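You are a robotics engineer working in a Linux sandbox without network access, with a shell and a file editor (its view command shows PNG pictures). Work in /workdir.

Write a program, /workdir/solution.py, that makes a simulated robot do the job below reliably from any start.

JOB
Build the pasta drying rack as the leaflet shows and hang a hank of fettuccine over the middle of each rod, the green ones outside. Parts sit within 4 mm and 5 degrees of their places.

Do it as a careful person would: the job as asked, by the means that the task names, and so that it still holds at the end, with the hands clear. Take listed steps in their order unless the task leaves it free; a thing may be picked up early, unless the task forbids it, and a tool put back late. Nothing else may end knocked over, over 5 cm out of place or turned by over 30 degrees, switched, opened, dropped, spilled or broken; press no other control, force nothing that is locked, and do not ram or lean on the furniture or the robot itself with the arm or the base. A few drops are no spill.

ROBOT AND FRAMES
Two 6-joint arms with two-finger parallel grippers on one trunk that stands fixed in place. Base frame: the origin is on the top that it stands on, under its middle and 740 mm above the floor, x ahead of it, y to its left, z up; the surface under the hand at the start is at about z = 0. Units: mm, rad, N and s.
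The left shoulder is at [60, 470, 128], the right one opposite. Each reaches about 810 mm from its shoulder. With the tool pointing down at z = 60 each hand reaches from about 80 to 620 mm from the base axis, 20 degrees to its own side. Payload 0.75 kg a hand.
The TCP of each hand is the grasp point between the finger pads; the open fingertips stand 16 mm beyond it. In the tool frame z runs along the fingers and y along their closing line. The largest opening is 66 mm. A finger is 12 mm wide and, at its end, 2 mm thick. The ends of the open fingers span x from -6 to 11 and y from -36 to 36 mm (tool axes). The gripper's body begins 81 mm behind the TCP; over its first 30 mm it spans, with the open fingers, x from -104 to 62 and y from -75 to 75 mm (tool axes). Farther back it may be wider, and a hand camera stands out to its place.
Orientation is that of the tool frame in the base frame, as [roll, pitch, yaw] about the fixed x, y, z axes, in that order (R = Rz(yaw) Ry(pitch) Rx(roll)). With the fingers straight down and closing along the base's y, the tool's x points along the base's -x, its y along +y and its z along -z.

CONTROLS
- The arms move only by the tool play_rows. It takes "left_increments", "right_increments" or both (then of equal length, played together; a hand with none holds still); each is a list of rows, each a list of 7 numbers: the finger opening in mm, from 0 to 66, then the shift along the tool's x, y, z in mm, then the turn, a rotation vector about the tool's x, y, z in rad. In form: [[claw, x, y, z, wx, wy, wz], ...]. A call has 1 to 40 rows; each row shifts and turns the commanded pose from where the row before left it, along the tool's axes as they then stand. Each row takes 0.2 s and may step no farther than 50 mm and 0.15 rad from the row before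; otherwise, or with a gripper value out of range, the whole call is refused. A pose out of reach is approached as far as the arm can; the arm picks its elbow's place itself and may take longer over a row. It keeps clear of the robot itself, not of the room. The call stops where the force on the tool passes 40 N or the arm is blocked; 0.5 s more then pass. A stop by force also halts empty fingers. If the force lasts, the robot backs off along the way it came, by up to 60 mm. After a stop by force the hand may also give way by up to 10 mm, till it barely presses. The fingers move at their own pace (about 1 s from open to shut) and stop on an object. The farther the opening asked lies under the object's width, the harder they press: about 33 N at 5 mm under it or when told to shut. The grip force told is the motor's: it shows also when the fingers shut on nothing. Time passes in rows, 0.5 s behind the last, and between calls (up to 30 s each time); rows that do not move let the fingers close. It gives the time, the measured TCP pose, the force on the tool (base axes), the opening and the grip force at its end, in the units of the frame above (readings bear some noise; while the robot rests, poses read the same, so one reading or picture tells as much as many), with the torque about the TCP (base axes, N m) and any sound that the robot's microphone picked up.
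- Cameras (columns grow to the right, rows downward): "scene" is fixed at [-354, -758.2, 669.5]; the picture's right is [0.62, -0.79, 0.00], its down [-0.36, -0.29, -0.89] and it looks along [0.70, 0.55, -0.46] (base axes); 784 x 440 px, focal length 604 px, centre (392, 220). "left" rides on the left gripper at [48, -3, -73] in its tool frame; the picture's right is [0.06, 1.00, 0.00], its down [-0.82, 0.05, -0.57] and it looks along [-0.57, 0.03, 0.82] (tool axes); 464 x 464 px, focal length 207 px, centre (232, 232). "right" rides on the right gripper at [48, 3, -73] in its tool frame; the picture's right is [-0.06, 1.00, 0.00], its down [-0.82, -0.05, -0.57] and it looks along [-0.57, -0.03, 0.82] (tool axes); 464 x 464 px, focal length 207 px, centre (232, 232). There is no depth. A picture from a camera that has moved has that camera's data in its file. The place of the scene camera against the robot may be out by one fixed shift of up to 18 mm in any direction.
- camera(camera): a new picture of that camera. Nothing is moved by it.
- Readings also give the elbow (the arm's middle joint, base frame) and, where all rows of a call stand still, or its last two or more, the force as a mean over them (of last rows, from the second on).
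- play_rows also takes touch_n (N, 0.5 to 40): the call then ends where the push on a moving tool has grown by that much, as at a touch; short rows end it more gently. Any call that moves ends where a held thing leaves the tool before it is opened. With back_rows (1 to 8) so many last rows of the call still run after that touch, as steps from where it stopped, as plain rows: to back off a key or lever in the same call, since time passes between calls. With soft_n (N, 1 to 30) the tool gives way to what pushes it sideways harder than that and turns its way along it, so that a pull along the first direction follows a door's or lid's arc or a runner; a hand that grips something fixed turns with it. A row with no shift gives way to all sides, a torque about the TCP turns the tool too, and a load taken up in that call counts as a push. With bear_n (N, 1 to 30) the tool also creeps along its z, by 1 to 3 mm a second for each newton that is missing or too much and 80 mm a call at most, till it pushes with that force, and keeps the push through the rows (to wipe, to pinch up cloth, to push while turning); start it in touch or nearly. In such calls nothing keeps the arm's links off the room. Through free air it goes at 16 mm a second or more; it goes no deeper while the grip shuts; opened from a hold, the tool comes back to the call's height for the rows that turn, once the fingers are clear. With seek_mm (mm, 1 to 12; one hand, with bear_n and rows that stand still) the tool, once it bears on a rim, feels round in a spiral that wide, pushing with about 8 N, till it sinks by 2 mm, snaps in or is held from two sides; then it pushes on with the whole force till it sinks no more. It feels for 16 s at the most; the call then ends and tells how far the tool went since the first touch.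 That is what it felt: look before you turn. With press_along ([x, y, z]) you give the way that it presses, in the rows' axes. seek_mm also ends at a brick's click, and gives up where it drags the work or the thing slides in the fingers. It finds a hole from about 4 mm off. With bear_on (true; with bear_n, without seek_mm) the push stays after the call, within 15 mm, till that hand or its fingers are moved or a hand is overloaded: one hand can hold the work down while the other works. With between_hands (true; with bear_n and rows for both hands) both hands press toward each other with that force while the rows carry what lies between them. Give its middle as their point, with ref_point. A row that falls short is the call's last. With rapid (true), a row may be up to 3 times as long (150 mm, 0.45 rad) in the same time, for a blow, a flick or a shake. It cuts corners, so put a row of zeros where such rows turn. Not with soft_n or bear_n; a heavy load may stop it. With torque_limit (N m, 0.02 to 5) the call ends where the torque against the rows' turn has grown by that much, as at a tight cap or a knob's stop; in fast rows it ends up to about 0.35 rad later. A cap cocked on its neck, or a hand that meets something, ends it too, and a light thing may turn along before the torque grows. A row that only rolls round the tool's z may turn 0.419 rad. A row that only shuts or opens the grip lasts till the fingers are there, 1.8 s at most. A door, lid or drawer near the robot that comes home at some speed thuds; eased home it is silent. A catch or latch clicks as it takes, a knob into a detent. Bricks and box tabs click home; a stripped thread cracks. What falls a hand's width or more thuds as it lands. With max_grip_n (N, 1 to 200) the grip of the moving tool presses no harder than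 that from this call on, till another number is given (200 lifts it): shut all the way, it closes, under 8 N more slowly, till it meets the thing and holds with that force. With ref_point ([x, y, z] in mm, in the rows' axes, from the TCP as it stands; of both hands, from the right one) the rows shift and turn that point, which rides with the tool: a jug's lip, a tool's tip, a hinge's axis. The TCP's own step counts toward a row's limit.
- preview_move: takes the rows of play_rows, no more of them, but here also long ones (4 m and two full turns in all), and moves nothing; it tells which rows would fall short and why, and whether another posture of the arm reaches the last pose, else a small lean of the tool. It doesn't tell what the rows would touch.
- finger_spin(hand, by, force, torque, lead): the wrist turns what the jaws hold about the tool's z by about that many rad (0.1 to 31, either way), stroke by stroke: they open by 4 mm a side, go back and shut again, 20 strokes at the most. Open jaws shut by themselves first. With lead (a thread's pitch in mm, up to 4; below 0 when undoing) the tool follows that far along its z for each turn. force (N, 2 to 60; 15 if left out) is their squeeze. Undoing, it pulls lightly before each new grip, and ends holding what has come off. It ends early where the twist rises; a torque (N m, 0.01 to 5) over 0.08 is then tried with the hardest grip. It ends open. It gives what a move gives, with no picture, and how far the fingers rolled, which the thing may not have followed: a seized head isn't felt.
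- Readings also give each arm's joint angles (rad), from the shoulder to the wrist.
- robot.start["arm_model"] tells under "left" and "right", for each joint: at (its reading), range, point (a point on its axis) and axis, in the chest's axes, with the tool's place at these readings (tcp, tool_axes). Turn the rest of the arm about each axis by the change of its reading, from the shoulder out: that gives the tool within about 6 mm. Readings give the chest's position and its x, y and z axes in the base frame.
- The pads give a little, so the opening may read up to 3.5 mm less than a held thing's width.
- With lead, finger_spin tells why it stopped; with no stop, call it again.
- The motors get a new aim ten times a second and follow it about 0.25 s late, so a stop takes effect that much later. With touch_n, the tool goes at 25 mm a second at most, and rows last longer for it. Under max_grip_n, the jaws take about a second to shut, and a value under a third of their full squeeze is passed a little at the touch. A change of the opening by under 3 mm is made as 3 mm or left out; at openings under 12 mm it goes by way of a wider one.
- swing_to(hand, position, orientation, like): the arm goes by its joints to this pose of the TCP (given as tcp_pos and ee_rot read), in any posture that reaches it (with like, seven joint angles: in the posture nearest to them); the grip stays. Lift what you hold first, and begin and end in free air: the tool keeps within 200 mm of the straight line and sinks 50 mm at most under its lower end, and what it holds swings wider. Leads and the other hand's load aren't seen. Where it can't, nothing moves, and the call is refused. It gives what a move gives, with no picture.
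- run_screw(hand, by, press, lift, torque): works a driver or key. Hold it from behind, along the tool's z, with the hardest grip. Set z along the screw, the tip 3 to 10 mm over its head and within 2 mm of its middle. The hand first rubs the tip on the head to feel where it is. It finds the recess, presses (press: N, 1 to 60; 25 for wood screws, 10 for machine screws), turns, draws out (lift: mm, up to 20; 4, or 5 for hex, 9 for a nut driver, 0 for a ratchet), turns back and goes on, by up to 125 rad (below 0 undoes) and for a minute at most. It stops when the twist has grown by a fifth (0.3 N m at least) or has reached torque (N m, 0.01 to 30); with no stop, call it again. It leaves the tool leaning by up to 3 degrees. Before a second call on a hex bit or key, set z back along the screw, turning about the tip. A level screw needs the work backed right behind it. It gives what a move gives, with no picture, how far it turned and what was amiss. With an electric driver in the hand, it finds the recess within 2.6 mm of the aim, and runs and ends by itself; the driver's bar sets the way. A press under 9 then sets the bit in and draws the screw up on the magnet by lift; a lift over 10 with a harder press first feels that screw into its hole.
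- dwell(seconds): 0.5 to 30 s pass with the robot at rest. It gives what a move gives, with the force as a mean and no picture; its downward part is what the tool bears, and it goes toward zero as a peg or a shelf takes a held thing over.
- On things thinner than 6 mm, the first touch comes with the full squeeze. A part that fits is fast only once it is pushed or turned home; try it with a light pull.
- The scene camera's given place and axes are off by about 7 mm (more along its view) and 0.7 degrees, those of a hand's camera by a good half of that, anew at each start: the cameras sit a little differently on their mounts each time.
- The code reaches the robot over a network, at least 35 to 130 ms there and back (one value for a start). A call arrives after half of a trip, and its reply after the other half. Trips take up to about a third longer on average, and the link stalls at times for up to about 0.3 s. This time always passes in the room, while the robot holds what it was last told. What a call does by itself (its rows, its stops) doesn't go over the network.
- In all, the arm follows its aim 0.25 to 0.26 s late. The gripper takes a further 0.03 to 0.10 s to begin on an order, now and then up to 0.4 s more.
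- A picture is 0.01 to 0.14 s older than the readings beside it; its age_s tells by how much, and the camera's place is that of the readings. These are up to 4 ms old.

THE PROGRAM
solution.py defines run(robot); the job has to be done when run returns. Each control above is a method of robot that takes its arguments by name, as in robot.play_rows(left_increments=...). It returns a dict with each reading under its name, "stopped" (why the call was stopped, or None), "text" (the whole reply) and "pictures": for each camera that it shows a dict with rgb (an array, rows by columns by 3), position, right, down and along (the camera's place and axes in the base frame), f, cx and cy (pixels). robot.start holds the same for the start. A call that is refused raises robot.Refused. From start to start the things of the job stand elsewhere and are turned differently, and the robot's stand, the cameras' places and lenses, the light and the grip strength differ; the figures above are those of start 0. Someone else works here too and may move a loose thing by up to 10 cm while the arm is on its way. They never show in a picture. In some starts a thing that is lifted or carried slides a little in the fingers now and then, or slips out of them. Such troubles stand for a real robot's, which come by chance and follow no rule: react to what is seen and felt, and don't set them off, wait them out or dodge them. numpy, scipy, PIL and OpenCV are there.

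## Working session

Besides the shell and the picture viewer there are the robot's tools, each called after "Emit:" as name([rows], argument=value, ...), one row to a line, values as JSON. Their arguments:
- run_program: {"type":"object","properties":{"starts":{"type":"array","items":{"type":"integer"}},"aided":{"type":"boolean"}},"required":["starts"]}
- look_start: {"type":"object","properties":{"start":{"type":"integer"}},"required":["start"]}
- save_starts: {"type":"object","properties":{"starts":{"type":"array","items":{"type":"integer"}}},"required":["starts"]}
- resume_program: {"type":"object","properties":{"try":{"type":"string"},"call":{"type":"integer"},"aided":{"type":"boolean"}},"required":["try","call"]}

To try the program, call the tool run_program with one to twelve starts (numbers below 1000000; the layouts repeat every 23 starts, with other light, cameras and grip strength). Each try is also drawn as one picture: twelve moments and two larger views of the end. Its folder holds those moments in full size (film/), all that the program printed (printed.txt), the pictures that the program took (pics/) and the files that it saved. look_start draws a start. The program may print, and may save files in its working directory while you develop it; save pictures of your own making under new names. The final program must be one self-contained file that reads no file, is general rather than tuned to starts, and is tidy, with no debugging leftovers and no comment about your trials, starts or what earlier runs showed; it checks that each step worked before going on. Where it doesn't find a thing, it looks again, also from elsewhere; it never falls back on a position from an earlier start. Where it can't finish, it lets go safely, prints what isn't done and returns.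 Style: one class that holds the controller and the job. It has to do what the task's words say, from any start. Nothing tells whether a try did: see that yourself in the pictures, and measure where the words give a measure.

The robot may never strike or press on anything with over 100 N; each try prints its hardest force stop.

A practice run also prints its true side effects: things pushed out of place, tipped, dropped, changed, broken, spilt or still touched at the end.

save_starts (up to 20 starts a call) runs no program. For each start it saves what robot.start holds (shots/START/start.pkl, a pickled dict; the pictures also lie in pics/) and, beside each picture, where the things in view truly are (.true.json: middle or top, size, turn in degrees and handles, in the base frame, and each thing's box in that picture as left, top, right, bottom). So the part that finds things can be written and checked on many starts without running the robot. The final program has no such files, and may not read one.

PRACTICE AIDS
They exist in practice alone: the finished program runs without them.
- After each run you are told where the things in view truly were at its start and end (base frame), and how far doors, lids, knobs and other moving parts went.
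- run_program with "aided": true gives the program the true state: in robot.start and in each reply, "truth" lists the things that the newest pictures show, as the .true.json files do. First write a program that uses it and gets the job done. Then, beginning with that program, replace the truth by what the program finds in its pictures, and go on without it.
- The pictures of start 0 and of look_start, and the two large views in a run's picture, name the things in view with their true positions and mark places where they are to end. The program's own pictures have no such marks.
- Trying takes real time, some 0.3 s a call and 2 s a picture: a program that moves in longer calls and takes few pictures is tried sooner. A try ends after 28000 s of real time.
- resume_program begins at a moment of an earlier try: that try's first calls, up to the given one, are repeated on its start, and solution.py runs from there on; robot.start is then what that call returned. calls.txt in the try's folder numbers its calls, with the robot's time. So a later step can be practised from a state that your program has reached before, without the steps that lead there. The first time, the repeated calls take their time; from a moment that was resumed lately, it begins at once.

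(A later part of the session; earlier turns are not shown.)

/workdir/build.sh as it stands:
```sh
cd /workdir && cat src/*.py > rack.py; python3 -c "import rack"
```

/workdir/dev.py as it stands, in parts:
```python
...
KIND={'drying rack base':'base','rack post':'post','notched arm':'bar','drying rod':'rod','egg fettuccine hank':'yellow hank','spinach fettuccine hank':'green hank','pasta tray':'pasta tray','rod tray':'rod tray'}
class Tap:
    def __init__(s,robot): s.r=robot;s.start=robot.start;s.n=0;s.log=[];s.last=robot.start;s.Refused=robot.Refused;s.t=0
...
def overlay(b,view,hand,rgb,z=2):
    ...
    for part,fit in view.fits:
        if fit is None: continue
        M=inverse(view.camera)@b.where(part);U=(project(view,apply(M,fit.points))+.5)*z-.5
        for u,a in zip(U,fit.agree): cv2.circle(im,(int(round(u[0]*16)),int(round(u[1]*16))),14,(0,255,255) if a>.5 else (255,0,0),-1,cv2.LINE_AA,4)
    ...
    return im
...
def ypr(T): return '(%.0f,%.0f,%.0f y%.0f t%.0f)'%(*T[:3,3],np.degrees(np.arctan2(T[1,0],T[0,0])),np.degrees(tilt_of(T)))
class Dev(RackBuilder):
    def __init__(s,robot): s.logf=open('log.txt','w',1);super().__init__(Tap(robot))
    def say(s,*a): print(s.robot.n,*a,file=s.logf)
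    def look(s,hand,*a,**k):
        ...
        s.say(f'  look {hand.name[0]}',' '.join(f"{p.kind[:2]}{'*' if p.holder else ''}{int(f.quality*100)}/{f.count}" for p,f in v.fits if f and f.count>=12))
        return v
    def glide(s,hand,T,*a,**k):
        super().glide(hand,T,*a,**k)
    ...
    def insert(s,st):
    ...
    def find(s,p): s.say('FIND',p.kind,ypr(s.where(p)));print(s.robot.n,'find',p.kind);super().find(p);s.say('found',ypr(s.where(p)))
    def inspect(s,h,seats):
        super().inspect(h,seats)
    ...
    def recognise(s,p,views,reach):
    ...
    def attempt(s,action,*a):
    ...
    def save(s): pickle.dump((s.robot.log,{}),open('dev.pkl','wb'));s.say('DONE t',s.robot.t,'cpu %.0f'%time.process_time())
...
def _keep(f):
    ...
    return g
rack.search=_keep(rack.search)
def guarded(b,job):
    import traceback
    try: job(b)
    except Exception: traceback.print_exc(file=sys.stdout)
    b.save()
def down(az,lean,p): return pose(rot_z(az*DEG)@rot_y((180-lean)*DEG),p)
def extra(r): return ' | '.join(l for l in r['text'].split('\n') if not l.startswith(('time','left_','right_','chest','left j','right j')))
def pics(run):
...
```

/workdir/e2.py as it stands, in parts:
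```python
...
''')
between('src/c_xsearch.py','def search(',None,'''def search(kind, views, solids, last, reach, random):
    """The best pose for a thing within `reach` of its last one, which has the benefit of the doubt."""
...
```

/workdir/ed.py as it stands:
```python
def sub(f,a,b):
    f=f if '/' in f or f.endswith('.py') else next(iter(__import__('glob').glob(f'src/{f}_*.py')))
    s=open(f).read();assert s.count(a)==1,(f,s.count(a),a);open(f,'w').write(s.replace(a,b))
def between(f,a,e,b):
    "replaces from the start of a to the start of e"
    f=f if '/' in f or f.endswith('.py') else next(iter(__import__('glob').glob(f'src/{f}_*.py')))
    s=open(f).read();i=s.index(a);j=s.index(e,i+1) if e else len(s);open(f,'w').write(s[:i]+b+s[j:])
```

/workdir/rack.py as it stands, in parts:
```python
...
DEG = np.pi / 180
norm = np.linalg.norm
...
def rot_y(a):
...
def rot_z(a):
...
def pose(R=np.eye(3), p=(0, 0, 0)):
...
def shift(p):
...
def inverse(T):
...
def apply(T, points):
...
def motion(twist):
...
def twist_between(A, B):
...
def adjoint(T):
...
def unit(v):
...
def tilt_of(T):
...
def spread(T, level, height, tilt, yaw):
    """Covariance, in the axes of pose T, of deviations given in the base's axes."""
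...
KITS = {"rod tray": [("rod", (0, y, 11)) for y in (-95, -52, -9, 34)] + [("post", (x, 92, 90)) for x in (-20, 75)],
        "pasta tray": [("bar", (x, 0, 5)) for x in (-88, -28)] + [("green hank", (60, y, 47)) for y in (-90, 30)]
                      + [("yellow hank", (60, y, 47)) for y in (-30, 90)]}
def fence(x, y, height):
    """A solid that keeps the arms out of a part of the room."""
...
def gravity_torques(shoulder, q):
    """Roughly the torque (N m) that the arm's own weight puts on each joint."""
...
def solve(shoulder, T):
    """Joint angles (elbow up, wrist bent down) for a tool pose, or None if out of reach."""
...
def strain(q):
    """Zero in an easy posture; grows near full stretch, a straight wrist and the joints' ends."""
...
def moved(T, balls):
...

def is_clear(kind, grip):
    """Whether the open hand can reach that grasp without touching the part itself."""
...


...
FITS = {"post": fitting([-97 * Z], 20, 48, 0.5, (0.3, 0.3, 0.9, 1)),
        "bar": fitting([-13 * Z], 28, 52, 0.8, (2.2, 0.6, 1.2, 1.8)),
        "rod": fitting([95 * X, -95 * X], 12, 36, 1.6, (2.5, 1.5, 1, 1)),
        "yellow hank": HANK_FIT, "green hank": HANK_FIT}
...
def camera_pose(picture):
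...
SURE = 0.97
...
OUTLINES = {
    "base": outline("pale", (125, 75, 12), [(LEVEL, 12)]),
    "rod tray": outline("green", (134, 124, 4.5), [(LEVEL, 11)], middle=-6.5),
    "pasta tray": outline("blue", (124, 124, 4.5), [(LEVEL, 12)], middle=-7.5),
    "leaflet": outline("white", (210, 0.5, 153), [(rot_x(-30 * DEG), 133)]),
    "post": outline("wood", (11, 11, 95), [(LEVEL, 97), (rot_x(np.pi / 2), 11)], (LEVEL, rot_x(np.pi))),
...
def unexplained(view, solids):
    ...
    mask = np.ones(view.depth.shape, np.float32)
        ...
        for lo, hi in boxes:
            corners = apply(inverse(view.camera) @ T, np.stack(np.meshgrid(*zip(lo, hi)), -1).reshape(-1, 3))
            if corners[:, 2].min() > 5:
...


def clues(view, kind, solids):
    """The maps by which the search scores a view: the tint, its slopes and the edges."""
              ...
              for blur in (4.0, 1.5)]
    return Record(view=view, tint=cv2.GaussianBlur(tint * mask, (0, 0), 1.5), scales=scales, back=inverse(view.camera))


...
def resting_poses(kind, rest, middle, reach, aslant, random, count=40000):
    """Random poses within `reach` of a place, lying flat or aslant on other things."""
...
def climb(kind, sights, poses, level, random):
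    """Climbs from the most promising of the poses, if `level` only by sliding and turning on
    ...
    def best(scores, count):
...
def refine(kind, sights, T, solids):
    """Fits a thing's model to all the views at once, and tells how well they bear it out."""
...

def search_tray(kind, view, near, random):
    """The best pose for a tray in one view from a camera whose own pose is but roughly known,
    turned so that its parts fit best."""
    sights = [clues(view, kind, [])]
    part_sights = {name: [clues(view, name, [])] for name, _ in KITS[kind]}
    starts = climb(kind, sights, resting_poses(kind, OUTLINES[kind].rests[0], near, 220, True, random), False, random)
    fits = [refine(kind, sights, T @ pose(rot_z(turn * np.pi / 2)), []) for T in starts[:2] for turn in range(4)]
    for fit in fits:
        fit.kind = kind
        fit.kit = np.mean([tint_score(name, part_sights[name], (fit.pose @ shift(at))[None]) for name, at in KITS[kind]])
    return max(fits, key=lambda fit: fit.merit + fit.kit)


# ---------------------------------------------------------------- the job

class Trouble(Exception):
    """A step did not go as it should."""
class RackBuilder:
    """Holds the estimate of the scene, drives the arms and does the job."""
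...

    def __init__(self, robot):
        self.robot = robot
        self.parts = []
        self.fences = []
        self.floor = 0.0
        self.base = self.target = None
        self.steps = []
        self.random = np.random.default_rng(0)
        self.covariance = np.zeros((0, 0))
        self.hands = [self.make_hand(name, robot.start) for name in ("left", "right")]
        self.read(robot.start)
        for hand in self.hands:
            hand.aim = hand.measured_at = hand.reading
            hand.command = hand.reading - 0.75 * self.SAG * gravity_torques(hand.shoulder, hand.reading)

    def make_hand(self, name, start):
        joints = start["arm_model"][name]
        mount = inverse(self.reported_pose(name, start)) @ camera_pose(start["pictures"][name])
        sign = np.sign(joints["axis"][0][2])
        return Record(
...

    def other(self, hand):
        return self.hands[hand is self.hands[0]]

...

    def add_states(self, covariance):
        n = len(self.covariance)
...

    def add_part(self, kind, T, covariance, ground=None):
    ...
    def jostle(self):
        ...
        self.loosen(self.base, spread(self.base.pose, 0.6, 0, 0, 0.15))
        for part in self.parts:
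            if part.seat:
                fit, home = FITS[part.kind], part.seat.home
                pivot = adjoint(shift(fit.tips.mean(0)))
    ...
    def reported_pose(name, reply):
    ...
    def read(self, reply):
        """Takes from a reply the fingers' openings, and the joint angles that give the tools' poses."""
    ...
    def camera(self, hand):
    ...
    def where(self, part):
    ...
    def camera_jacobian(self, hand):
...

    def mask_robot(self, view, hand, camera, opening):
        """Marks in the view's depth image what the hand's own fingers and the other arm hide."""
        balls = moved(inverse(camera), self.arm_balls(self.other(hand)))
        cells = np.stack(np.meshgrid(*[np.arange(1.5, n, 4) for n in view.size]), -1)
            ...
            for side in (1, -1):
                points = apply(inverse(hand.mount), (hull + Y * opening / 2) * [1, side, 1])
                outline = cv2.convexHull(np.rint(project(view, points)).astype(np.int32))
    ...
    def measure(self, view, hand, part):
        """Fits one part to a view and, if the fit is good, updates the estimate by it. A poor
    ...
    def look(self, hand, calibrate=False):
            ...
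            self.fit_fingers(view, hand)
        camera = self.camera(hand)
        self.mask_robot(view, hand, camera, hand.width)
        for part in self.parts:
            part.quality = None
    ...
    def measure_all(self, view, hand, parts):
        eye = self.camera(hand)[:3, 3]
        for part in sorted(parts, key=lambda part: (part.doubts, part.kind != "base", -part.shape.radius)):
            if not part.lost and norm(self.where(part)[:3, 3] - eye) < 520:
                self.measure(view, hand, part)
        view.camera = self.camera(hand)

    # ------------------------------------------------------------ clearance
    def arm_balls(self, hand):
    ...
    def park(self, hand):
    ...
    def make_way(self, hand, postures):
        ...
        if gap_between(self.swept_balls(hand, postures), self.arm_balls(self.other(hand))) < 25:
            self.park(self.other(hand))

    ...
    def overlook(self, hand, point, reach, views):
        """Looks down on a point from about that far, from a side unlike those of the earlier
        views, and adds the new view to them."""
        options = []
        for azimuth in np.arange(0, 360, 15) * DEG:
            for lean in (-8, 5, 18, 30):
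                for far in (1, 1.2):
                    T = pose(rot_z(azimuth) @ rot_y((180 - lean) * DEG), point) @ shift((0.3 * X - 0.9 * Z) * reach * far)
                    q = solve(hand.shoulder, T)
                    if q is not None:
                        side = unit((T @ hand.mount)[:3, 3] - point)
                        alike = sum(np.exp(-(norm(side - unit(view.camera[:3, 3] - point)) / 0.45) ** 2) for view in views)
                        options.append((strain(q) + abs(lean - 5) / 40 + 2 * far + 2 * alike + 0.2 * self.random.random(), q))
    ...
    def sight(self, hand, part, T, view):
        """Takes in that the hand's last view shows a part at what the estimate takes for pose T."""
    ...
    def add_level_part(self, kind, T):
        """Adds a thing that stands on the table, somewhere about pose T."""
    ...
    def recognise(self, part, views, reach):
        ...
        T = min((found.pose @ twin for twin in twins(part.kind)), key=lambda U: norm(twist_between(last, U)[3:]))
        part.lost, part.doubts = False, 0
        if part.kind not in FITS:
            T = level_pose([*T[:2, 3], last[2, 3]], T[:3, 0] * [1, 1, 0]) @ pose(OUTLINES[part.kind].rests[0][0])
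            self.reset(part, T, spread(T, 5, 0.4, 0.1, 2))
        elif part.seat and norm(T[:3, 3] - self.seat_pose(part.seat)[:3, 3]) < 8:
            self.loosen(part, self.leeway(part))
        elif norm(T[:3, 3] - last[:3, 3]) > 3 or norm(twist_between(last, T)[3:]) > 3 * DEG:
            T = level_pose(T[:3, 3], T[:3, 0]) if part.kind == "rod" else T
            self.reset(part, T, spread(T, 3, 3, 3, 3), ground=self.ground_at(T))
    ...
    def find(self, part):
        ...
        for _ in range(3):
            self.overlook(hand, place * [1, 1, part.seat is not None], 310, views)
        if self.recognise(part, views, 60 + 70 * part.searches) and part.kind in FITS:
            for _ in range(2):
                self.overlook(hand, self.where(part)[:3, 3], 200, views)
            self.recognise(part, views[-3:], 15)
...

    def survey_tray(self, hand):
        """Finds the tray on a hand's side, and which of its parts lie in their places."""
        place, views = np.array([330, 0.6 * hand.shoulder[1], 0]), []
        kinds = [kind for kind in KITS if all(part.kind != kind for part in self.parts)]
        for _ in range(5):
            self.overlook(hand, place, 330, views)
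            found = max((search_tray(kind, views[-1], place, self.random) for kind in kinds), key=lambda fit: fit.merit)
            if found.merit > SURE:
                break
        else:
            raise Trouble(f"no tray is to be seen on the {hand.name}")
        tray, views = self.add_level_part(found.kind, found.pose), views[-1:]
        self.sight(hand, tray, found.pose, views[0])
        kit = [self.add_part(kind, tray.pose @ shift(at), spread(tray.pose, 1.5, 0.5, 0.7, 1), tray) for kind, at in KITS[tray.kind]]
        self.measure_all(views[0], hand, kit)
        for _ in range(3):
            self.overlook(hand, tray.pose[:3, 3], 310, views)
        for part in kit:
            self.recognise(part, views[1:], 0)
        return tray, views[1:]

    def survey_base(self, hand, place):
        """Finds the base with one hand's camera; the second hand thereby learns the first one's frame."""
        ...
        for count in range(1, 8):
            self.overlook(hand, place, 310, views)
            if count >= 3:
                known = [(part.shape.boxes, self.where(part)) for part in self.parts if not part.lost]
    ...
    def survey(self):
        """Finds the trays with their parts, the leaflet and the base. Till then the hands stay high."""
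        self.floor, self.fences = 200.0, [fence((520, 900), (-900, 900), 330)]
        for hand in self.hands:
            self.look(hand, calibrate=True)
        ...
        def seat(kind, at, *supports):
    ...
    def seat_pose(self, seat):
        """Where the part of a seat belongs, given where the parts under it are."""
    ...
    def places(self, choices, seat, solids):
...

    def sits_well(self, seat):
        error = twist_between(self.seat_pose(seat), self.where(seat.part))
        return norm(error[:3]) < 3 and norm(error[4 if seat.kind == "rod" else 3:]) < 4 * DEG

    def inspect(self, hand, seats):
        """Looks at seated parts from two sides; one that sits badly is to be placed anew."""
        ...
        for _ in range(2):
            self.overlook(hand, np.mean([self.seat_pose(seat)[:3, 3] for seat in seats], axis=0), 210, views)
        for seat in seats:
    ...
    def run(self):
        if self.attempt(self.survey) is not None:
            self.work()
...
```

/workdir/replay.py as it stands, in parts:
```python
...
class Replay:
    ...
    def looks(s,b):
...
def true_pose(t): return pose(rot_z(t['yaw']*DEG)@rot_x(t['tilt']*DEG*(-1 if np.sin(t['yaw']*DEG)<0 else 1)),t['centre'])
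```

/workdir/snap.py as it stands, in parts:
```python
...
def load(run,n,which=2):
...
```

```bash
cd /workdir && cat > e3.py <<'E'
from ed import *
between('d','    def __init__(self, robot):','    def other(self','''    def __init__(self, robot):
        self.robot = robot
        self.random = np.random.default_rng(0)
        self.hands = [self.make_hand(name, robot.start) for name in ("left", "right")]
        self.read(robot.start)
        for hand in self.hands:
            hand.aim = hand.measured_at = hand.reading
            hand.command = hand.reading - 0.75 * self.SAG * gravity_torques(hand.shoulder, hand.reading)
        self.clear_estimate()

    def make_hand(self, name, start):
        joints = start["arm_model"][name]
        sign = np.sign(joints["axis"][0][2])
        return Record(name=name, shoulder=np.add(start["chest position"], joints["point"][1]),
                      signs=np.array([sign, 1, 1, sign, 1, sign]), claw=66.0, load=None, grip=None,
                      given_mount=inverse(self.reported_pose(name, start)) @ camera_pose(start["pictures"][name]),
                      way=np.zeros(6), rest=np.zeros(6))

''')
sub('d','''    def add_states(self, covariance):''','''    def clear_estimate(self):
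        """Knows nothing of the scene. Till it is surveyed, the hands stay high and away from the back."""
        self.covariance = np.zeros((0, 0))
        for hand in self.hands:
            hand.errors, hand.mount = np.zeros((3, 6)), hand.given_mount
            hand.slot = self.add_states(np.diag(np.r_[self.OFFSET_SD, self.SAG_SD, self.SLACK_SD, self.MOUNT_SD] ** 2))
        self.eyes = [Record(pose=np.eye(4), slot=self.add_states(np.zeros((6, 6)))) for _ in range(4)]
        self.parts, self.steps, self.base, self.target = [], [], None, None
        self.floor, self.fences = 200.0, [fence((520, 900), (-900, 900), 330)]

    def add_states(self, covariance):''')
sub('d','''        for part in self.parts:
            part.pose = part.pose @ motion(step[part.slot])
''','''        for thing in self.parts + self.eyes:
            thing.pose = thing.pose @ motion(step[thing.slot])

    def add_eye(self, hand):
        """Keeps a camera's present pose among the states, so that later pictures correct it too."""
        eye = Record(pose=self.camera(hand), slot=self.eyes.pop(0).slot)
        J = adjoint(inverse(eye.pose)) @ self.camera_jacobian(hand)
        self.covariance[eye.slot] = J @ self.covariance
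        self.covariance[:, eye.slot] = self.covariance @ J.T
        self.eyes.append(eye)
        return eye
''')
sub('d','''        camera = self.camera(hand)
        self.mask_robot(view, hand, camera, hand.width)
''','''        view.eye = self.add_eye(hand)
        self.mask_robot(view, hand)
''')
sub('d','''    def mask_robot(self, view, hand, camera, opening):''','''    def mask_robot(self, view, hand):''')
sub('d','moved(inverse(camera), self.arm_balls(self.other(hand)))','moved(inverse(view.eye.pose), self.arm_balls(self.other(hand)))')
sub('d','(hull + Y * opening / 2)','(hull + Y * hand.width / 2)')
sub('d','''        eye = self.camera(hand)[:3, 3]
        for part in sorted(parts, key=lambda part: (part.doubts, part.kind != "base", -part.shape.radius)):
            if not part.lost and norm(self.where(part)[:3, 3] - eye) < 520:
                self.measure(view, hand, part)
        view.camera = self.camera(hand)
''','''        for part in sorted(parts, key=lambda part: (part.doubts, part.kind != "base", -part.shape.radius)):
            if not part.lost and norm((self.where(part) - view.eye.pose)[:3, 3]) < 520:
                self.measure(view, hand, part)
''')
sub('src/c_xsearch.py','inverse(view.camera) @ T','inverse(view.eye.pose) @ T')
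sub('src/c_xsearch.py','back=inverse(view.camera)','back=inverse(view.eye.pose)')
between('src/c_xsearch.py','def search_tray(',None,'''def search_tray(kind, view, near, random):
    """The best pose for a tray in one view from a camera whose own pose is but roughly known,
    turned so that its parts fit best."""
    sights = [clues(view, kind, [])]
    part_sights = {name: [clues(view, name, [])] for name in dict(KITS[kind])}
    poses = resting_poses(kind, OUTLINES[kind].rests[0], near, 220, True, random)
    starts = climb(kind, sights, shift(-10 * Z) @ poses, False, random)
    fits = [refine(kind, sights, T @ pose(rot_z(turn * np.pi / 2)), []) for T in starts[:2] for turn in range(4)]
    for fit in fits:
        fit.kind = kind
        fit.kit = np.mean([refine(name, part_sights[name], fit.pose @ shift(at), []).merit for name, at in KITS[kind]])
        fit.merit *= tilt_of(fit.pose) < 12 * DEG
    return max(fits, key=lambda fit: fit.merit + fit.kit)
''')
between('e','        options = []','        self.park(self.other','''        options = []
        for azimuth, lean, far in product(np.arange(0, 360, 15) * DEG, (5, 15, 25, 40), (1, 1.2)):
            T = pose(rot_z(azimuth) @ rot_y((180 - lean) * DEG), point) @ shift(-reach * far * Z)
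            q = solve(hand.shoulder, T)
            if q is not None:
                side = unit((T @ hand.mount)[:3, 3] - point)
                alike = sum(np.exp(-(norm(side - unit(view.eye.pose[:3, 3] - point)) / 0.4) ** 2) for view in views)
                options.append((strain(q) + abs(lean - 15) / 40 + 2 * far + 2 * alike + 0.2 * self.random.random(), q))
''')
between('e','    def survey_tray(','    def survey_base(','''    def survey_tray(self, hand):
        """Finds the tray on a hand's side, and which of its parts lie in their places."""
        place, views = np.array([330, 0.55 * hand.shoulder[1], 0]), []
        kinds = [kind for kind in KITS if all(part.kind != kind for part in self.parts)]
        for _ in range(4):
            self.overlook(hand, place, 320, views)
            found = max((search_tray(kind, views[-1], place, self.random) for kind in kinds), key=lambda fit: fit.merit + fit.kit)
            if found.merit > SURE:
                break
        else:
            raise Trouble(f"no tray is to be seen on the {hand.name}")
        tray, views = self.add_level_part(found.kind, found.pose), views[-1:]
        self.sight(hand, tray, found.pose, views[0])
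        kit = [self.add_part(kind, tray.pose @ shift(at), spread(tray.pose, 1.5, 0.5, 0.7, 1), tray) for kind, at in KITS[tray.kind]]
        self.measure_all(views[0], hand, kit)
        for _ in range(3):
            self.overlook(hand, tray.pose[:3, 3], 290, views)
        if sum(self.recognise(part, views[1:], 0) for part in kit) < 3 or not self.recognise(tray, views[1:], 0):
            raise Trouble(f"the pictures of the {tray.kind} do not agree")
        return tray, views[1:]

''')
sub('e','''        """Finds the trays with their parts, the leaflet and the base. Till then the hands stay high."""
        self.floor, self.fences = 200.0, [fence((520, 900), (-900, 900), 330)]
''','''        """Finds the trays with their parts, the leaflet and the base."""
        self.clear_estimate()
''')
sub('e','''        part.lost, part.doubts = False, 0
        if part.kind not in FITS:
''','''        part.lost, part.doubts = False, 0
        if norm(T[:3, 3] - last[:3, 3]) < 4 and norm(twist_between(last, T)[4:]) < 3 * DEG and tilt_of(inverse(last) @ T) < 1.2:
            return True
        if part.kind not in FITS:
''')
sub('e','''        elif norm(T[:3, 3] - last[:3, 3]) > 3 or norm(twist_between(last, T)[3:]) > 3 * DEG:
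''','''        else:
''')
sub('e','''norm(twist_between(last, T)[4:]) < 3 * DEG and tilt_of(inverse(last) @ T) < 1.2:''','''turn_between(part.kind, last, T) < 4 * DEG:''')
sub('e','''        if norm(T[:3, 3] - last[:3, 3]) < 4 and''','''        if norm(T[:3, 3] - last[:3, 3]) < 4 and''')
sub('b','''def is_clear(''','''def turn_between(kind, A, B):
    """The angle between two poses of a part; a rod's roll does not count."""
    return np.arccos(min(abs(A[:3, 0] @ B[:3, 0]), 1)) if kind == "rod" else norm(twist_between(A, B)[3:])


def is_clear(''')
between('g','    def sits_well','    def inspect(','''    def sits_well(self, seat):
        goal, T = self.seat_pose(seat), self.where(seat.part)
        return norm((T - goal)[:3, 3]) < 3 and turn_between(seat.kind, goal, T) < 4 * DEG

''')
sub('g','''        if self.attempt(self.survey) is not None:''','''        if any(self.attempt(self.survey) is not None for _ in range(3)):''')
sub('e','self.overlook(hand, place * [1, 1, part.seat is not None], 310, views)','self.overlook(hand, place * [1, 1, part.seat is not None], 290, views)')
sub('e','self.overlook(hand, self.where(part)[:3, 3], 200, views)','self.overlook(hand, self.where(part)[:3, 3], 170, views)')
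sub('e','            self.overlook(hand, place, 310, views)\n            if count','            self.overlook(hand, place, 290, views)\n            if count')
sub('g','axis=0), 210, views)','axis=0), 170, views)')
sub('dev.py','inverse(view.camera)','inverse(view.eye.pose)')
sub('dev.py',"rack.search=_keep(rack.search)","""rack.search=_keep(rack.search)
_st=rack.search_tray
def _st2(*a):
    f=_st(*a);print('  tray',f.kind,'%.2f %.2f'%(f.merit,f.kit),ypr(f.pose),file=open('log2.txt','a'));return f
rack.search_tray=_st2""")
E
python3 e3.py && sh build.sh && cat > t.py <<'E'
from replay import *
import rack
rng=np.random.default_rng(0)
for n in map(int,sys.argv[1:]):
    r=Replay(f'022_start{n}');b=RackBuilder(r);out=[]
    for h in r.looks(b):
        v=b.look(h,True)
        if r.n in (4,6,16,10):
            place=np.array([330,.55*h.shoulder[1],0]);t=time.time()
            F=[_st for _st in (rack.__dict__['search_tray'],)]
            fs=[F[0](k,v,place,rng) for k in KITS]
            f=max(fs,key=lambda f:f.merit+f.kit);o=min(fs,key=lambda f:f.merit+f.kit)
            T=next(true_pose(t) for t in r.truth if t['name']==f.kind)
            out.append('%s %.2f/%.2f d%.0f a%.0f (%.2f/%.2f)'%(f.kind[0],f.merit,f.kit,norm(f.pose[:3,3]-T[:3,3]),norm(twist_between(T,f.pose)[3:])/DEG,o.merit,o.kit))
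    print(n,' | '.join(out),'%.1fs'%(time.time()-t),flush=True)
E
(python3 t.py 0 1 2 3 4 5 > o1.txt 2>&1 &  python3 t.py 6 7 8 9 10 11 > o2.txt 2>&1; wait); cat o1.txt o2.txt; rm -f log2.txt
```

```text
0 r 1.29/0.98 d26 a5 (1.02/0.62) | p 1.23/1.13 d9 a5 (1.08/0.47) | p 1.19/1.12 d6 a3 (1.03/0.55) | r 1.23/1.13 d25 a5 (0.96/0.52) 3.3s
1 r 1.28/1.00 d20 a4 (1.14/0.53) | p 1.30/1.16 d22 a5 (1.13/0.47) | p 1.23/1.15 d23 a4 (0.83/0.56) | r 1.24/1.05 d21 a3 (0.97/0.51) 3.0s
2 r 1.29/1.16 d16 a2 (1.07/0.55) | p 1.29/1.16 d9 a4 (1.03/0.50) | p 1.21/1.15 d12 a3 (0.99/0.57) | r 1.26/1.19 d18 a2 (1.01/0.59) 3.0s
3 r 1.29/1.12 d3 a2 (1.04/0.54) | p 1.28/1.16 d24 a3 (1.13/0.62) | p 1.25/1.16 d20 a3 (1.00/0.55) | r 1.25/1.14 d4 a2 (0.93/0.43) 3.0s
4 r 1.31/1.13 d12 a4 (1.02/0.62) | p 1.32/1.03 d13 a4 (1.06/0.48) | p 1.25/1.06 d10 a4 (1.05/0.51) | r 1.17/1.15 d7 a5 (1.01/0.55) 3.0s
5 r 1.27/1.10 d6 a2 (1.03/0.60) | p 1.31/1.16 d29 a7 (1.10/0.60) | p 1.23/1.18 d31 a6 (1.09/0.54) | r 1.24/1.16 d5 a2 (1.05/0.54) 2.9s
6 r 1.29/1.18 d18 a2 (1.00/0.58) | p 1.31/0.94 d12 a2 (1.11/0.45) | p 1.24/0.94 d9 a4 (1.07/0.53) | r 1.21/1.13 d23 a2 (1.00/0.55) 3.5s
7 r 1.20/0.97 d14 a8 (1.01/0.43) | p 1.24/1.14 d17 a4 (1.05/0.50) | p 1.20/1.12 d14 a3 (0.94/0.56) | r 1.06/0.99 d18 a8 (1.04/0.52) 2.7s
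8 r 1.26/0.99 d10 a3 (1.01/0.59) | p 1.24/1.09 d16 a3 (1.06/0.48) | p 1.25/1.12 d18 a2 (1.08/0.51) | r 1.25/1.14 d9 a1 (0.90/0.55) 3.1s
9 r 1.30/1.17 d11 a2 (1.01/0.56) | p 1.31/0.97 d8 a5 (1.23/0.48) | p 1.24/0.98 d16 a4 (1.04/0.49) | r 1.26/1.22 d9 a2 (0.99/0.57) 3.0s
10 r 1.29/1.14 d11 a2 (0.98/0.52) | p 1.27/1.16 d10 a6 (1.07/0.53) | p 1.25/1.16 d11 a3 (1.05/0.53) | r 1.26/1.19 d11 a2 (1.01/0.53) 3.0s
11 r 1.29/1.09 d14 a2 (0.96/0.51) | p 1.28/1.09 d24 a6 (1.08/0.55) | p 1.22/1.07 d24 a5 (0.99/0.63) | r 1.17/1.14 d18 a3 (1.04/0.50) 3.0s
```

```bash
cd /workdir && python3 - <<'E'
from ed import *
sub('e',"            if found.merit > SURE:\n                break","            if found.merit > SURE and found.kit > 0.75:\n                break")
sub('dev.py',"        return v\n    def glide","""        s.note_truth();return v
    def note_truth(s):
        seen=s.robot.__dict__.setdefault('seen',[])
        for t in s.robot.last.get('truth',[]):
            c=np.array(t['centre'],float)
            if not any(n==t['name'] and norm(c-d)<2.5 for n,d in seen):
                if not any(h.load and KIND.get(t['name'])==h.load.kind and norm(s.where(h.load)[:3,3]-c)<9 for h in s.hands) and s.steps:
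                    s.say('     truth',t['name'],t['centre'],t['yaw'],t['tilt'])
                seen.append((t['name'],c))
    def judge(s):
        T={}
        for c in('scene','left','right'):
            for t in s.robot.camera(camera=c).get('truth',[]): T[t['name'],tuple(t['centre'])]=t
        base=[t for t in T.values() if t['name']=='drying rack base']
        if not base: return
        B=pose(rot_z(base[0]['yaw']*DEG),base[0]['centre']);out=[]
        homes={'post':[(95,0,89)],'bar':[(95,0,170)],'rod':[(0,30,177),(0,80,177)],'yellow hank':[(0,30,131)],'green hank':[(0,80,131)]}
        for t in sorted(T.values(),key=lambda t:t['name']):
            k=KIND.get(t['name'])
            if k in homes:
                p=np.abs(apply(inverse(B),np.array(t['centre'],float)));a=(t['yaw']-base[0]['yaw']+45)%90-45
                out.append('%s%.0f/%d/%d'%(k[:2],min(norm(p-h) for h in homes[k]),abs(a),t['tilt']*(k!='rod')))
        print('JUDGE',*out);s.say('JUDGE',*out)
    def glide""")
sub('dev.py',"    b.save()\ndef down","    b.save()\ndef full(b): b.run();b.judge()\ndef down")
E
sh build.sh
cat > solution.py <<'E'
import sys;sys.path.insert(0,'/workdir')
from dev import *
def run(robot): guarded(Dev(robot),full)
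E
```

```text
(no output)
```

Emit:
run_program(starts=[23,24,25,26,27,28], aided=true)

```text
start 23: the program ran to its end; ended at 568 s after 428 calls; force stops 0; side effects: none; picture: runs/024_start23/film.png
truly, at the start (base frame, mm): drying rack base middle [363.0, -72.0, 12.0], turned 164.0 degrees; rack post middle [425.0, 217.0, 101.0], turned -91.0 degrees; notched arm middle [333.0, -289.0, 17.0], turned -95.0 degrees; rack post middle [424.0, 122.0, 101.0], turned -91.0 degrees; notched arm middle [327.0, -349.0, 17.0], turned -95.0 degrees; drying rod middle [238.0, 199.0, 22.0], turned -91.0 degrees; spinach fettuccine hank middle [229.0, -428.0, 59.0], turned -96.0 degrees; drying rod middle [281.0, 198.0, 22.0], turned -91.0 degrees; egg fettuccine hank middle [289.0, -434.0, 59.0], turned -95.0 degrees; drying rod middle [324.0, 198.0, 22.0], turned -91.0 degrees; egg fettuccine hank middle [408.0, -445.0, 59.0], turned -95.0 degrees; drying rod middle [367.0, 197.0, 22.0], turned -91.0 degrees; spinach fettuccine hank middle [349.0, -439.0, 59.0], turned -95.0 degrees; rod tray middle [333.0, 198.0, 11.0], turned -91.0 degrees; pasta tray middle [324.0, -377.0, 12.0], turned -95.0 degrees; leaflet middle [616.0, -462.0, 133.0], turned -89.0 degrees
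truly, at the end (base frame, mm): drying rack base middle [363.0, -72.0, 12.0], turned 164.0 degrees; rack post middle [272.0, -46.0, 101.0], turned -106.0 degrees; notched arm middle [272.0, -46.0, 182.0], turned 164.0 degrees; rack post middle [455.0, -99.0, 101.0], turned 164.0 degrees; notched arm middle [455.0, -98.0, 182.0], turned -16.0 degrees; drying rod middle [386.0, 5.0, 189.0], turned -16.0 degrees; spinach fettuccine hank middle [386.0, 5.0, 143.0], turned 164.0 degrees; drying rod middle [370.0, -42.0, 189.0], turned -16.0 degrees; egg fettuccine hank middle [354.0, -101.0, 143.0], turned 164.0 degrees; drying rod middle [355.0, -101.0, 189.0], turned 164.0 degrees; egg fettuccine hank middle [370.0, -42.0, 143.0], turned -16.0 degrees; drying rod middle [340.0, -148.0, 189.0], turned 164.0 degrees; spinach fettuccine hank middle [339.0, -148.0, 143.0], turned 164.0 degrees; pasta tray middle [325.0, -377.0, 12.0], turned -95.0 degrees; leaflet middle [616.0, -462.0, 133.0], turned -89.0 degrees; rod tray middle [332.0, 198.0, 11.0], turned -91.0 degrees
391 redo
The rack is built and the pasta hangs on it.
JUDGE ro1/0/0 ro2/0/0 ro0/0/0 ro1/0/0 ye1/0/0 ye2/0/0 ba0/0/0 ba1/0/0 po0/0/0 po1/0/0 gr1/0/0 gr2/0/0

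start 24: the program ran to its end; ended at 556 s after 393 calls; force stops 0; side effects: none; picture: runs/024_start24/film.png
truly, at the start (base frame, mm): drying rack base middle [291.0, -3.0, 12.0], turned 172.0 degrees; rack post middle [417.0, 265.0, 101.0], turned -90.0 degrees; notched arm middle [323.0, -228.0, 17.0], turned -88.0 degrees; rack post middle [417.0, 170.0, 101.0], turned -90.0 degrees; notched arm middle [325.0, -288.0, 17.0], turned -88.0 degrees; drying rod middle [212.0, 241.0, 20.0], turned -101.0 degrees; spinach fettuccine hank middle [238.0, -379.0, 59.0], turned -88.0 degrees; drying rod middle [273.0, 245.0, 22.0], turned -90.0 degrees; egg fettuccine hank middle [298.0, -377.0, 59.0], turned -88.0 degrees; drying rod middle [316.0, 245.0, 22.0], turned -90.0 degrees; egg fettuccine hank middle [418.0, -373.0, 59.0], turned -88.0 degrees; drying rod middle [359.0, 245.0, 22.0], turned -90.0 degrees; spinach fettuccine hank middle [358.0, -375.0, 59.0], turned -88.0 degrees; rod tray middle [325.0, 245.0, 11.0], turned -90.0 degrees; pasta tray middle [326.0, -316.0, 12.0], turned -88.0 degrees; leaflet middle [612.0, -410.0, 133.0], turned -92.0 degrees
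truly, at the end (base frame, mm): drying rack base middle [291.0, -3.0, 12.0], turned 173.0 degrees; rack post middle [385.0, -15.0, 101.0], turned -97.0 degrees; notched arm middle [385.0, -15.0, 182.0], turned 173.0 degrees; rack post middle [197.0, 10.0, 101.0], turned 172.0 degrees; notched arm middle [197.0, 10.0, 182.0], turned -8.0 degrees; drying rod middle [300.0, 76.0, 189.0], turned -8.0 degrees; spinach fettuccine hank middle [279.0, -82.0, 143.0], turned -8.0 degrees; drying rod middle [296.0, 27.0, 189.0], turned 173.0 degrees; egg fettuccine hank middle [294.0, 28.0, 143.0], turned -7.0 degrees; drying rod middle [283.0, -82.0, 189.0], turned 172.0 degrees; egg fettuccine hank middle [286.0, -33.0, 143.0], turned -7.0 degrees; drying rod middle [287.0, -33.0, 189.0], turned -7.0 degrees; spinach fettuccine hank middle [299.0, 76.0, 143.0], turned -8.0 degrees; pasta tray middle [326.0, -316.0, 12.0], turned -88.0 degrees; rod tray middle [329.0, 245.0, 11.0], turned -90.0 degrees; leaflet middle [612.0, -410.0, 133.0], turned -92.0 degrees
155 setdown bar
The rack is built and the pasta hangs on it.
JUDGE ro1/1/0 ro1/0/0 ro2/1/0 ro0/0/0 ye1/0/0 ye1/0/0 ba1/0/0 ba1/1/0 po1/0/0 po1/1/0 gr2/1/0 gr2/1/0

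start 25: the program ran to its end; ended at 727 s after 535 calls; force stops 0; side effects: none; picture: runs/024_start25/film.png
truly, at the start (base frame, mm): drying rack base middle [395.0, -65.0, 12.0], turned -86.0 degrees; rack post middle [417.0, 265.0, 101.0], turned -90.0 degrees; notched arm middle [325.0, -247.0, 17.0], turned -90.0 degrees; rack post middle [417.0, 170.0, 101.0], turned -90.0 degrees; notched arm middle [325.0, -307.0, 17.0], turned -90.0 degrees; drying rod middle [230.0, 245.0, 22.0], turned -90.0 degrees; spinach fettuccine hank middle [235.0, -395.0, 59.0], turned -90.0 degrees; drying rod middle [273.0, 245.0, 22.0], turned -90.0 degrees; egg fettuccine hank middle [295.0, -395.0, 59.0], turned -90.0 degrees; drying rod middle [316.0, 245.0, 22.0], turned -90.0 degrees; egg fettuccine hank middle [415.0, -395.0, 59.0], turned -90.0 degrees; drying rod middle [359.0, 245.0, 22.0], turned -90.0 degrees; spinach fettuccine hank middle [355.0, -395.0, 59.0], turned -90.0 degrees; pasta tray middle [325.0, -335.0, 12.0], turned -90.0 degrees; leaflet middle [610.0, -380.0, 133.0], turned -90.0 degrees; rod tray middle [325.0, 245.0, 11.0], turned -90.0 degrees
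truly, at the end (base frame, mm): drying rack base middle [394.0, -63.0, 12.0], turned -87.0 degrees; rack post middle [399.0, -158.0, 101.0], turned -87.0 degrees; notched arm middle [399.0, -158.0, 182.0], turned 93.0 degrees; rack post middle [388.0, 32.0, 101.0], turned -87.0 degrees; notched arm middle [388.0, 32.0, 182.0], turned 93.0 degrees; drying rod middle [314.0, -69.0, 189.0], turned 93.0 degrees; spinach fettuccine hank middle [474.0, -57.0, 143.0], turned -87.0 degrees; drying rod middle [364.0, -65.0, 189.0], turned 93.0 degrees; egg fettuccine hank middle [424.0, -60.0, 143.0], turned -87.0 degrees; drying rod middle [424.0, -61.0, 189.0], turned 93.0 degrees; egg fettuccine hank middle [364.0, -63.0, 143.0], turned -87.0 degrees; drying rod middle [474.0, -57.0, 189.0], turned 93.0 degrees; spinach fettuccine hank middle [314.0, -70.0, 143.0], turned 93.0 degrees; pasta tray middle [325.0, -335.0, 12.0], turned -90.0 degrees; rod tray middle [325.0, 245.0, 11.0], turned -90.0 degrees; leaflet middle [610.0, -380.0, 133.0], turned -90.0 degrees
120 Trouble: the post does not go into its place
478 redo
The rack is built and the pasta hangs on it.
JUDGE ro2/0/0 ro0/0/0 ro0/0/0 ro2/0/0 ye1/0/0 ye2/0/0 ba0/0/0 ba1/0/0 po0/0/0 po1/0/0 gr2/0/0 gr3/0/0

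start 26: the program ran to its end; ended at 590 s after 457 calls; force stops 0; side effects: none; picture: runs/024_start26/film.png
truly, at the start (base frame, mm): drying rack base middle [290.0, -84.0, 12.0], turned 155.0 degrees; rack post middle [417.0, 215.0, 101.0], turned -90.0 degrees; notched arm middle [326.0, -297.0, 17.0], turned -92.0 degrees; rack post middle [417.0, 120.0, 101.0], turned -90.0 degrees; notched arm middle [324.0, -357.0, 17.0], turned -92.0 degrees; drying rod middle [230.0, 195.0, 22.0], turned -90.0 degrees; spinach fettuccine hank middle [231.0, -442.0, 59.0], turned -93.0 degrees; drying rod middle [273.0, 195.0, 22.0], turned -90.0 degrees; egg fettuccine hank middle [291.0, -444.0, 59.0], turned -92.0 degrees; drying rod middle [316.0, 195.0, 22.0], turned -90.0 degrees; egg fettuccine hank middle [411.0, -448.0, 59.0], turned -92.0 degrees; drying rod middle [359.0, 195.0, 22.0], turned -90.0 degrees; spinach fettuccine hank middle [351.0, -446.0, 59.0], turned -92.0 degrees; rod tray middle [325.0, 195.0, 11.0], turned -90.0 degrees; pasta tray middle [323.0, -385.0, 12.0], turned -92.0 degrees; leaflet middle [610.0, -430.0, 133.0], turned -90.0 degrees
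truly, at the end (base frame, mm): drying rack base middle [290.0, -84.0, 12.0], turned 155.0 degrees; rack post middle [204.0, -44.0, 101.0], turned -115.0 degrees; notched arm middle [377.0, -124.0, 182.0], turned -26.0 degrees; rack post middle [377.0, -124.0, 101.0], turned 155.0 degrees; notched arm middle [204.0, -44.0, 182.0], turned 155.0 degrees; drying rod middle [325.0, -12.0, 189.0], turned -25.0 degrees; spinach fettuccine hank middle [254.0, -155.0, 143.0], turned 155.0 degrees; drying rod middle [276.0, -110.0, 189.0], turned 155.0 degrees; egg fettuccine hank middle [276.0, -109.0, 143.0], turned 155.0 degrees; drying rod middle [303.0, -56.0, 189.0], turned 155.0 degrees; egg fettuccine hank middle [303.0, -56.0, 143.0], turned -25.0 degrees; drying rod middle [256.0, -155.0, 189.0], turned 155.0 degrees; spinach fettuccine hank middle [324.0, -12.0, 143.0], turned -25.0 degrees; pasta tray middle [323.0, -385.0, 12.0], turned -92.0 degrees; leaflet middle [610.0, -430.0, 133.0], turned -90.0 degrees; rod tray middle [325.0, 195.0, 11.0], turned -90.0 degrees
123 Trouble: the post does not go into its place
The rack is built and the pasta hangs on it.
JUDGE ro1/0/0 ro2/0/0 ro1/0/0 ro2/0/0 ye3/0/0 ye1/0/0 ba1/1/0 ba0/0/0 po0/0/0 po1/0/0 gr3/0/0 gr1/0/0

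start 27: the program ran to its end; ended at 748 s after 466 calls; force stops 0; side effects: none; picture: runs/024_start27/film.png
truly, at the start (base frame, mm): drying rack base middle [253.0, -48.0, 12.0], turned 75.0 degrees; rack post middle [417.0, 265.0, 101.0], turned -90.0 degrees; notched arm middle [325.0, -247.0, 17.0], turned -90.0 degrees; rack post middle [417.0, 170.0, 101.0], turned -90.0 degrees; notched arm middle [325.0, -307.0, 17.0], turned -90.0 degrees; drying rod middle [230.0, 245.0, 22.0], turned -90.0 degrees; spinach fettuccine hank middle [235.0, -395.0, 59.0], turned -90.0 degrees; drying rod middle [273.0, 245.0, 22.0], turned -90.0 degrees; egg fettuccine hank middle [295.0, -395.0, 59.0], turned -90.0 degrees; drying rod middle [316.0, 245.0, 22.0], turned -90.0 degrees; egg fettuccine hank middle [495.0, -415.0, 38.0], turned 90.0 degrees; drying rod middle [359.0, 245.0, 22.0], turned -90.0 degrees; spinach fettuccine hank middle [355.0, -395.0, 59.0], turned -90.0 degrees; rod tray middle [325.0, 245.0, 11.0], turned -90.0 degrees; pasta tray middle [325.0, -335.0, 12.0], turned -90.0 degrees; leaflet middle [611.0, -333.0, 133.0], turned -88.0 degrees
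truly, at the end (base frame, mm): drying rack base middle [253.0, -48.0, 12.0], turned 76.0 degrees; rack post middle [277.0, 44.0, 101.0], turned -104.0 degrees; notched arm middle [230.0, -140.0, 182.0], turned 76.0 degrees; rack post middle [229.0, -140.0, 101.0], turned -104.0 degrees; notched arm middle [277.0, 44.0, 182.0], turned 76.0 degrees; drying rod middle [281.0, -57.0, 189.0], turned 76.0 degrees; spinach fettuccine hank middle [331.0, -69.0, 143.0], turned 76.0 degrees; drying rod middle [224.0, -43.0, 189.0], turned 76.0 degrees; egg fettuccine hank middle [225.0, -39.0, 143.0], turned -104.0 degrees; drying rod middle [175.0, -29.0, 189.0], turned 76.0 degrees; egg fettuccine hank middle [281.0, -56.0, 143.0], turned -104.0 degrees; drying rod middle [331.0, -69.0, 189.0], turned 76.0 degrees; spinach fettuccine hank middle [176.0, -28.0, 143.0], turned -104.0 degrees; pasta tray middle [324.0, -335.0, 12.0], turned -90.0 degrees; rod tray middle [325.0, 245.0, 11.0], turned -90.0 degrees; leaflet middle [613.0, -333.0, 133.0], turned -88.0 degrees
33 find yellow hank
296 setdown yellow hank
342 Trouble: the rod is not where it was
344 find rod
355 setdown green hank
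371 setdown green hank
433 redo
The rack is built and the pasta hangs on it.
JUDGE ro2/0/0 ro2/0/0 ro1/0/0 ro2/0/0 ye2/0/0 ye1/0/0 ba0/0/0 ba1/0/0 po1/0/0 po1/0/0 gr2/0/0 gr1/0/0

start 28: the program ran to its end; ended at 918 s after 530 calls; force stops 0; side effects: none; picture: runs/024_start28/film.png
truly, at the start (base frame, mm): drying rack base middle [306.0, -7.0, 12.0], turned 10.0 degrees; rack post middle [417.0, 265.0, 101.0], turned -90.0 degrees; notched arm middle [323.0, -232.0, 17.0], turned -87.0 degrees; rack post middle [417.0, 170.0, 101.0], turned -90.0 degrees; notched arm middle [325.0, -292.0, 17.0], turned -87.0 degrees; drying rod middle [230.0, 245.0, 22.0], turned -90.0 degrees; spinach fettuccine hank middle [240.0, -384.0, 59.0], turned -87.0 degrees; drying rod middle [273.0, 245.0, 22.0], turned -90.0 degrees; egg fettuccine hank middle [300.0, -381.0, 59.0], turned -87.0 degrees; drying rod middle [316.0, 245.0, 22.0], turned -90.0 degrees; egg fettuccine hank middle [420.0, -375.0, 59.0], turned -87.0 degrees; drying rod middle [359.0, 245.0, 22.0], turned -90.0 degrees; spinach fettuccine hank middle [360.0, -378.0, 59.0], turned -87.0 degrees; rod tray middle [325.0, 245.0, 11.0], turned -90.0 degrees; pasta tray middle [327.0, -320.0, 12.0], turned -87.0 degrees; leaflet middle [610.0, -384.0, 133.0], turned -88.0 degrees
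truly, at the end (base frame, mm): drying rack base middle [306.0, -7.0, 12.0], turned 10.0 degrees; rack post middle [400.0, 9.0, 101.0], turned -80.0 degrees; notched arm middle [212.0, -24.0, 182.0], turned -170.0 degrees; rack post middle [213.0, -24.0, 101.0], turned -80.0 degrees; notched arm middle [400.0, 9.0, 182.0], turned 10.0 degrees; drying rod middle [290.0, 72.0, 189.0], turned 10.0 degrees; spinach fettuccine hank middle [240.0, -384.0, 59.0], turned -87.0 degrees; drying rod middle [312.0, -37.0, 189.0], turned 10.0 degrees; egg fettuccine hank middle [309.0, 24.0, 143.0], turned 10.0 degrees; drying rod middle [301.0, 23.0, 189.0], turned 10.0 degrees; egg fettuccine hank middle [313.0, -36.0, 143.0], turned -170.0 degrees; drying rod middle [320.0, -86.0, 189.0], turned 10.0 degrees; spinach fettuccine hank middle [360.0, -378.0, 59.0], turned -87.0 degrees; pasta tray middle [327.0, -320.0, 12.0], turned -87.0 degrees; rod tray middle [324.0, 245.0, 11.0], turned -90.0 degrees; leaflet middle [610.0, -384.0, 133.0], turned -88.0 degrees
344 redo
344 Trouble: no grip takes a yellow hank to its place
346 find yellow hank
357 Trouble: no grip takes a yellow hank to its place
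359 find yellow hank
370 Trouble: no grip takes a yellow hank to its place
372 find yellow hank
383 Trouble: no grip takes a yellow hank to its place
385 find yellow hank
396 Trouble: no grip takes a yellow hank to its place
398 find yellow hank
409 Trouble: no grip takes a yellow hank to its place
411 find yellow hank
422 Trouble: no grip takes a yellow hank to its place
424 find yellow hank
435 Trouble: no grip takes a yellow hank to its place
437 find yellow hank
448 Trouble: no grip takes a yellow hank to its place
450 find yellow hank
461 Trouble: no grip takes a yellow hank to its place
463 find yellow hank
474 Trouble: no grip takes a yellow hank to its place
476 find yellow hank
487 Trouble: no grip takes a yellow hank to its place
489 find yellow hank
500 Trouble: no grip takes a yellow hank to its place
502 find yellow hank
513 Trouble: no grip takes a yellow hank to its place
515 find yellow hank
Not done: a yellow hank is not placed; a green hank is not placed; a green hank is not placed.
JUDGE ro2/0/0 ro1/0/0 ro1/0/0 ro0/0/0 ye8/0/0 ye2/0/0 ba1/0/0 ba1/0/0 po1/0/0 po1/0/0 gr320/7/0 gr307/7/0
```

```bash
cd /workdir; grep -h DONE runs/024_*/log.txt; awk '$1>=290 && $1<=346' runs/024_start28/log.txt | cut -c1-190
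```

```text
428 DONE t 567.9 cpu 62
393 DONE t 556.1 cpu 64
535 DONE t 726.7 cpu 74
457 DONE t 589.8 cpu 64
466 DONE t 747.9 cpu 93
530 DONE t 917.9 cpu 202
290   look r ba100/33 pa96/39 ro100/28 po92/33 gr93/64 ye94/42 ye92/62
292   look r ba100/34 pa97/37 ro93/28 ba95/13 po91/35 gr90/74 ye92/13 ye89/74
296   look r pa100/37 ro97/21 po93/30 gr97/79 ye100/12 ye*87/70
296 held 20.1 [-0.5  0.2  0.8  0.5  2.7 -0.9]
296 INSERT r w22 l27 c0.9+0.1 at [310. -35. 144.]
299   look r ba88/24 ro100/18 pa100/25 ro84/29 ro94/34 ro99/29 ba83/71 po93/13 ye*88/68
300   at [ -0.1  -0.7 118.9] [-0.2  0.2 -0.2]
301   look r ba84/24 ro100/18 pa100/25 ro86/29 ro89/32 ro100/28 ba82/73 po95/13 ye*88/68
302   at [  0.1   1.5 113.7] [-0.1 -0.   0.3]
303   at [  0.3   0.9 112.5] [ 0.  -0.2  0.2]
304   at [ -0.5  -0.2 100.8] [ 0.2 -0.1  0. ]
305   at [-0.8  0.5 85.7] [ 0.2  0.  -0.1]
306   at [-0.8  1.1 64.7] [0.2 0.  0.2]
307   at [ 0.1 -0.3 41. ] [-0.1 -0.1 -0.1]
308   at [-0.4  1.7 20.2] [ 0.3 -0.   0.3]
309   at [3.1 1.3 0.9] [ 0.4 -0.7 -0. ]
310   look r ba99/24 le100/15 ro100/36 pa100/12 ro88/32 ba95/25 po78/15 ye*92/24
310      truth drying rod [291.0, 71.0, 191.0] 10.0 21
313   look r ba99/40 le100/25 ro100/35 pa100/15 ro81/40 ro98/27 ro94/36 ba89/44 po79/26 ye96/54
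313 END [ 0.7 -0.3  0.3 -0.3 -0.1 -0. ] (312,-34,144 y10 t0)
313 PICK yellow hank r w50 l46f c2.5+0.0 at [ 300. -379.   60.] t 431.9 cpu 55
315   look r le100/56 pa91/86 gr99/36 gr100/33 ye99/33
317   look r le100/61 pa95/77 gr98/35 gr100/41 ye97/36
323   look r le100/58 pa98/56 gr99/32 gr92/26 ye*100/27
323 held 47.9 [-0.5  0.9 -0.  -0.2  0.7  0.1]
323 INSERT r w50 l45f c1.1+2.0 at [301.  26. 156.]
326   look r ba59/30 ro100/41 pa99/41 ro43/35 ro66/15 ro24/61 ba95/30 ba96/23 po74/12 ye*91/27 ye98/20
327   at [  1.4   0.9 120.2] [ 0.2 -0.1  0.2]
328   look r ba82/25 ro100/41 pa95/41 ro80/16 ba95/28 ba87/28 ye*93/27 ye100/20 ro97/37 ro95/65
329   at [  0.8  -0.2 114.8] [-0.  -0.2 -0. ]
330   at [  0.5   0.4 113. ] [-0.  -0.2 -0. ]
331   at [ -0.8  -0.2 100.3] [-0.1 -0.  -0. ]
332   at [-0.3 -0.1 88.4] [-0.1  0.  -0.2]
333   at [-0.8  1.  69.2] [ 0.1 -0.1  0.2]
334   at [-0.9  0.5 52.3] [ 0.2 -0.  -0. ]
335   at [ 0.8  0.6 31.3] [ 0.2 -0.1  0.1]
336   at [ 1.1 -0.1 12.9] [ 0.3 -0.2 -0.3]
337   look r ro100/53 pa94/31 ro93/124 ro100/17 ro83/12 ro90/20 ba96/76 ba94/81 ye*94/27 ye100/43
340   look r ba92/60 ro99/41 pa96/44 ro96/113 ro95/35 ro95/71 ro99/83 ba93/71 ba86/78 ye99/31 ye96/33
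340      truth egg fettuccine hank [309.0, 24.0, 143.0] 10.0 0
340 END [ 7.9 -1.   1.2  0.2  0.2  0.1] (308,26,145 y10 t0)
342   look r ba90/39 ro99/34 ro90/83 ro81/58 ro82/66 ro89/56 ba84/100 ba88/96 po100/19 ye97/38 ye83/39
344   look r ba96/22 ro100/18 ro94/58 ro89/84 ro98/52 ro92/87 ba89/96 ba81/108 po90/31 po88/29 ye100/31 ye96/43
344 INSPECT redo
344 TROUBLE no grip takes a yellow hank to its place
346 FIND yellow hank (309,26,144 y10 t0)
```

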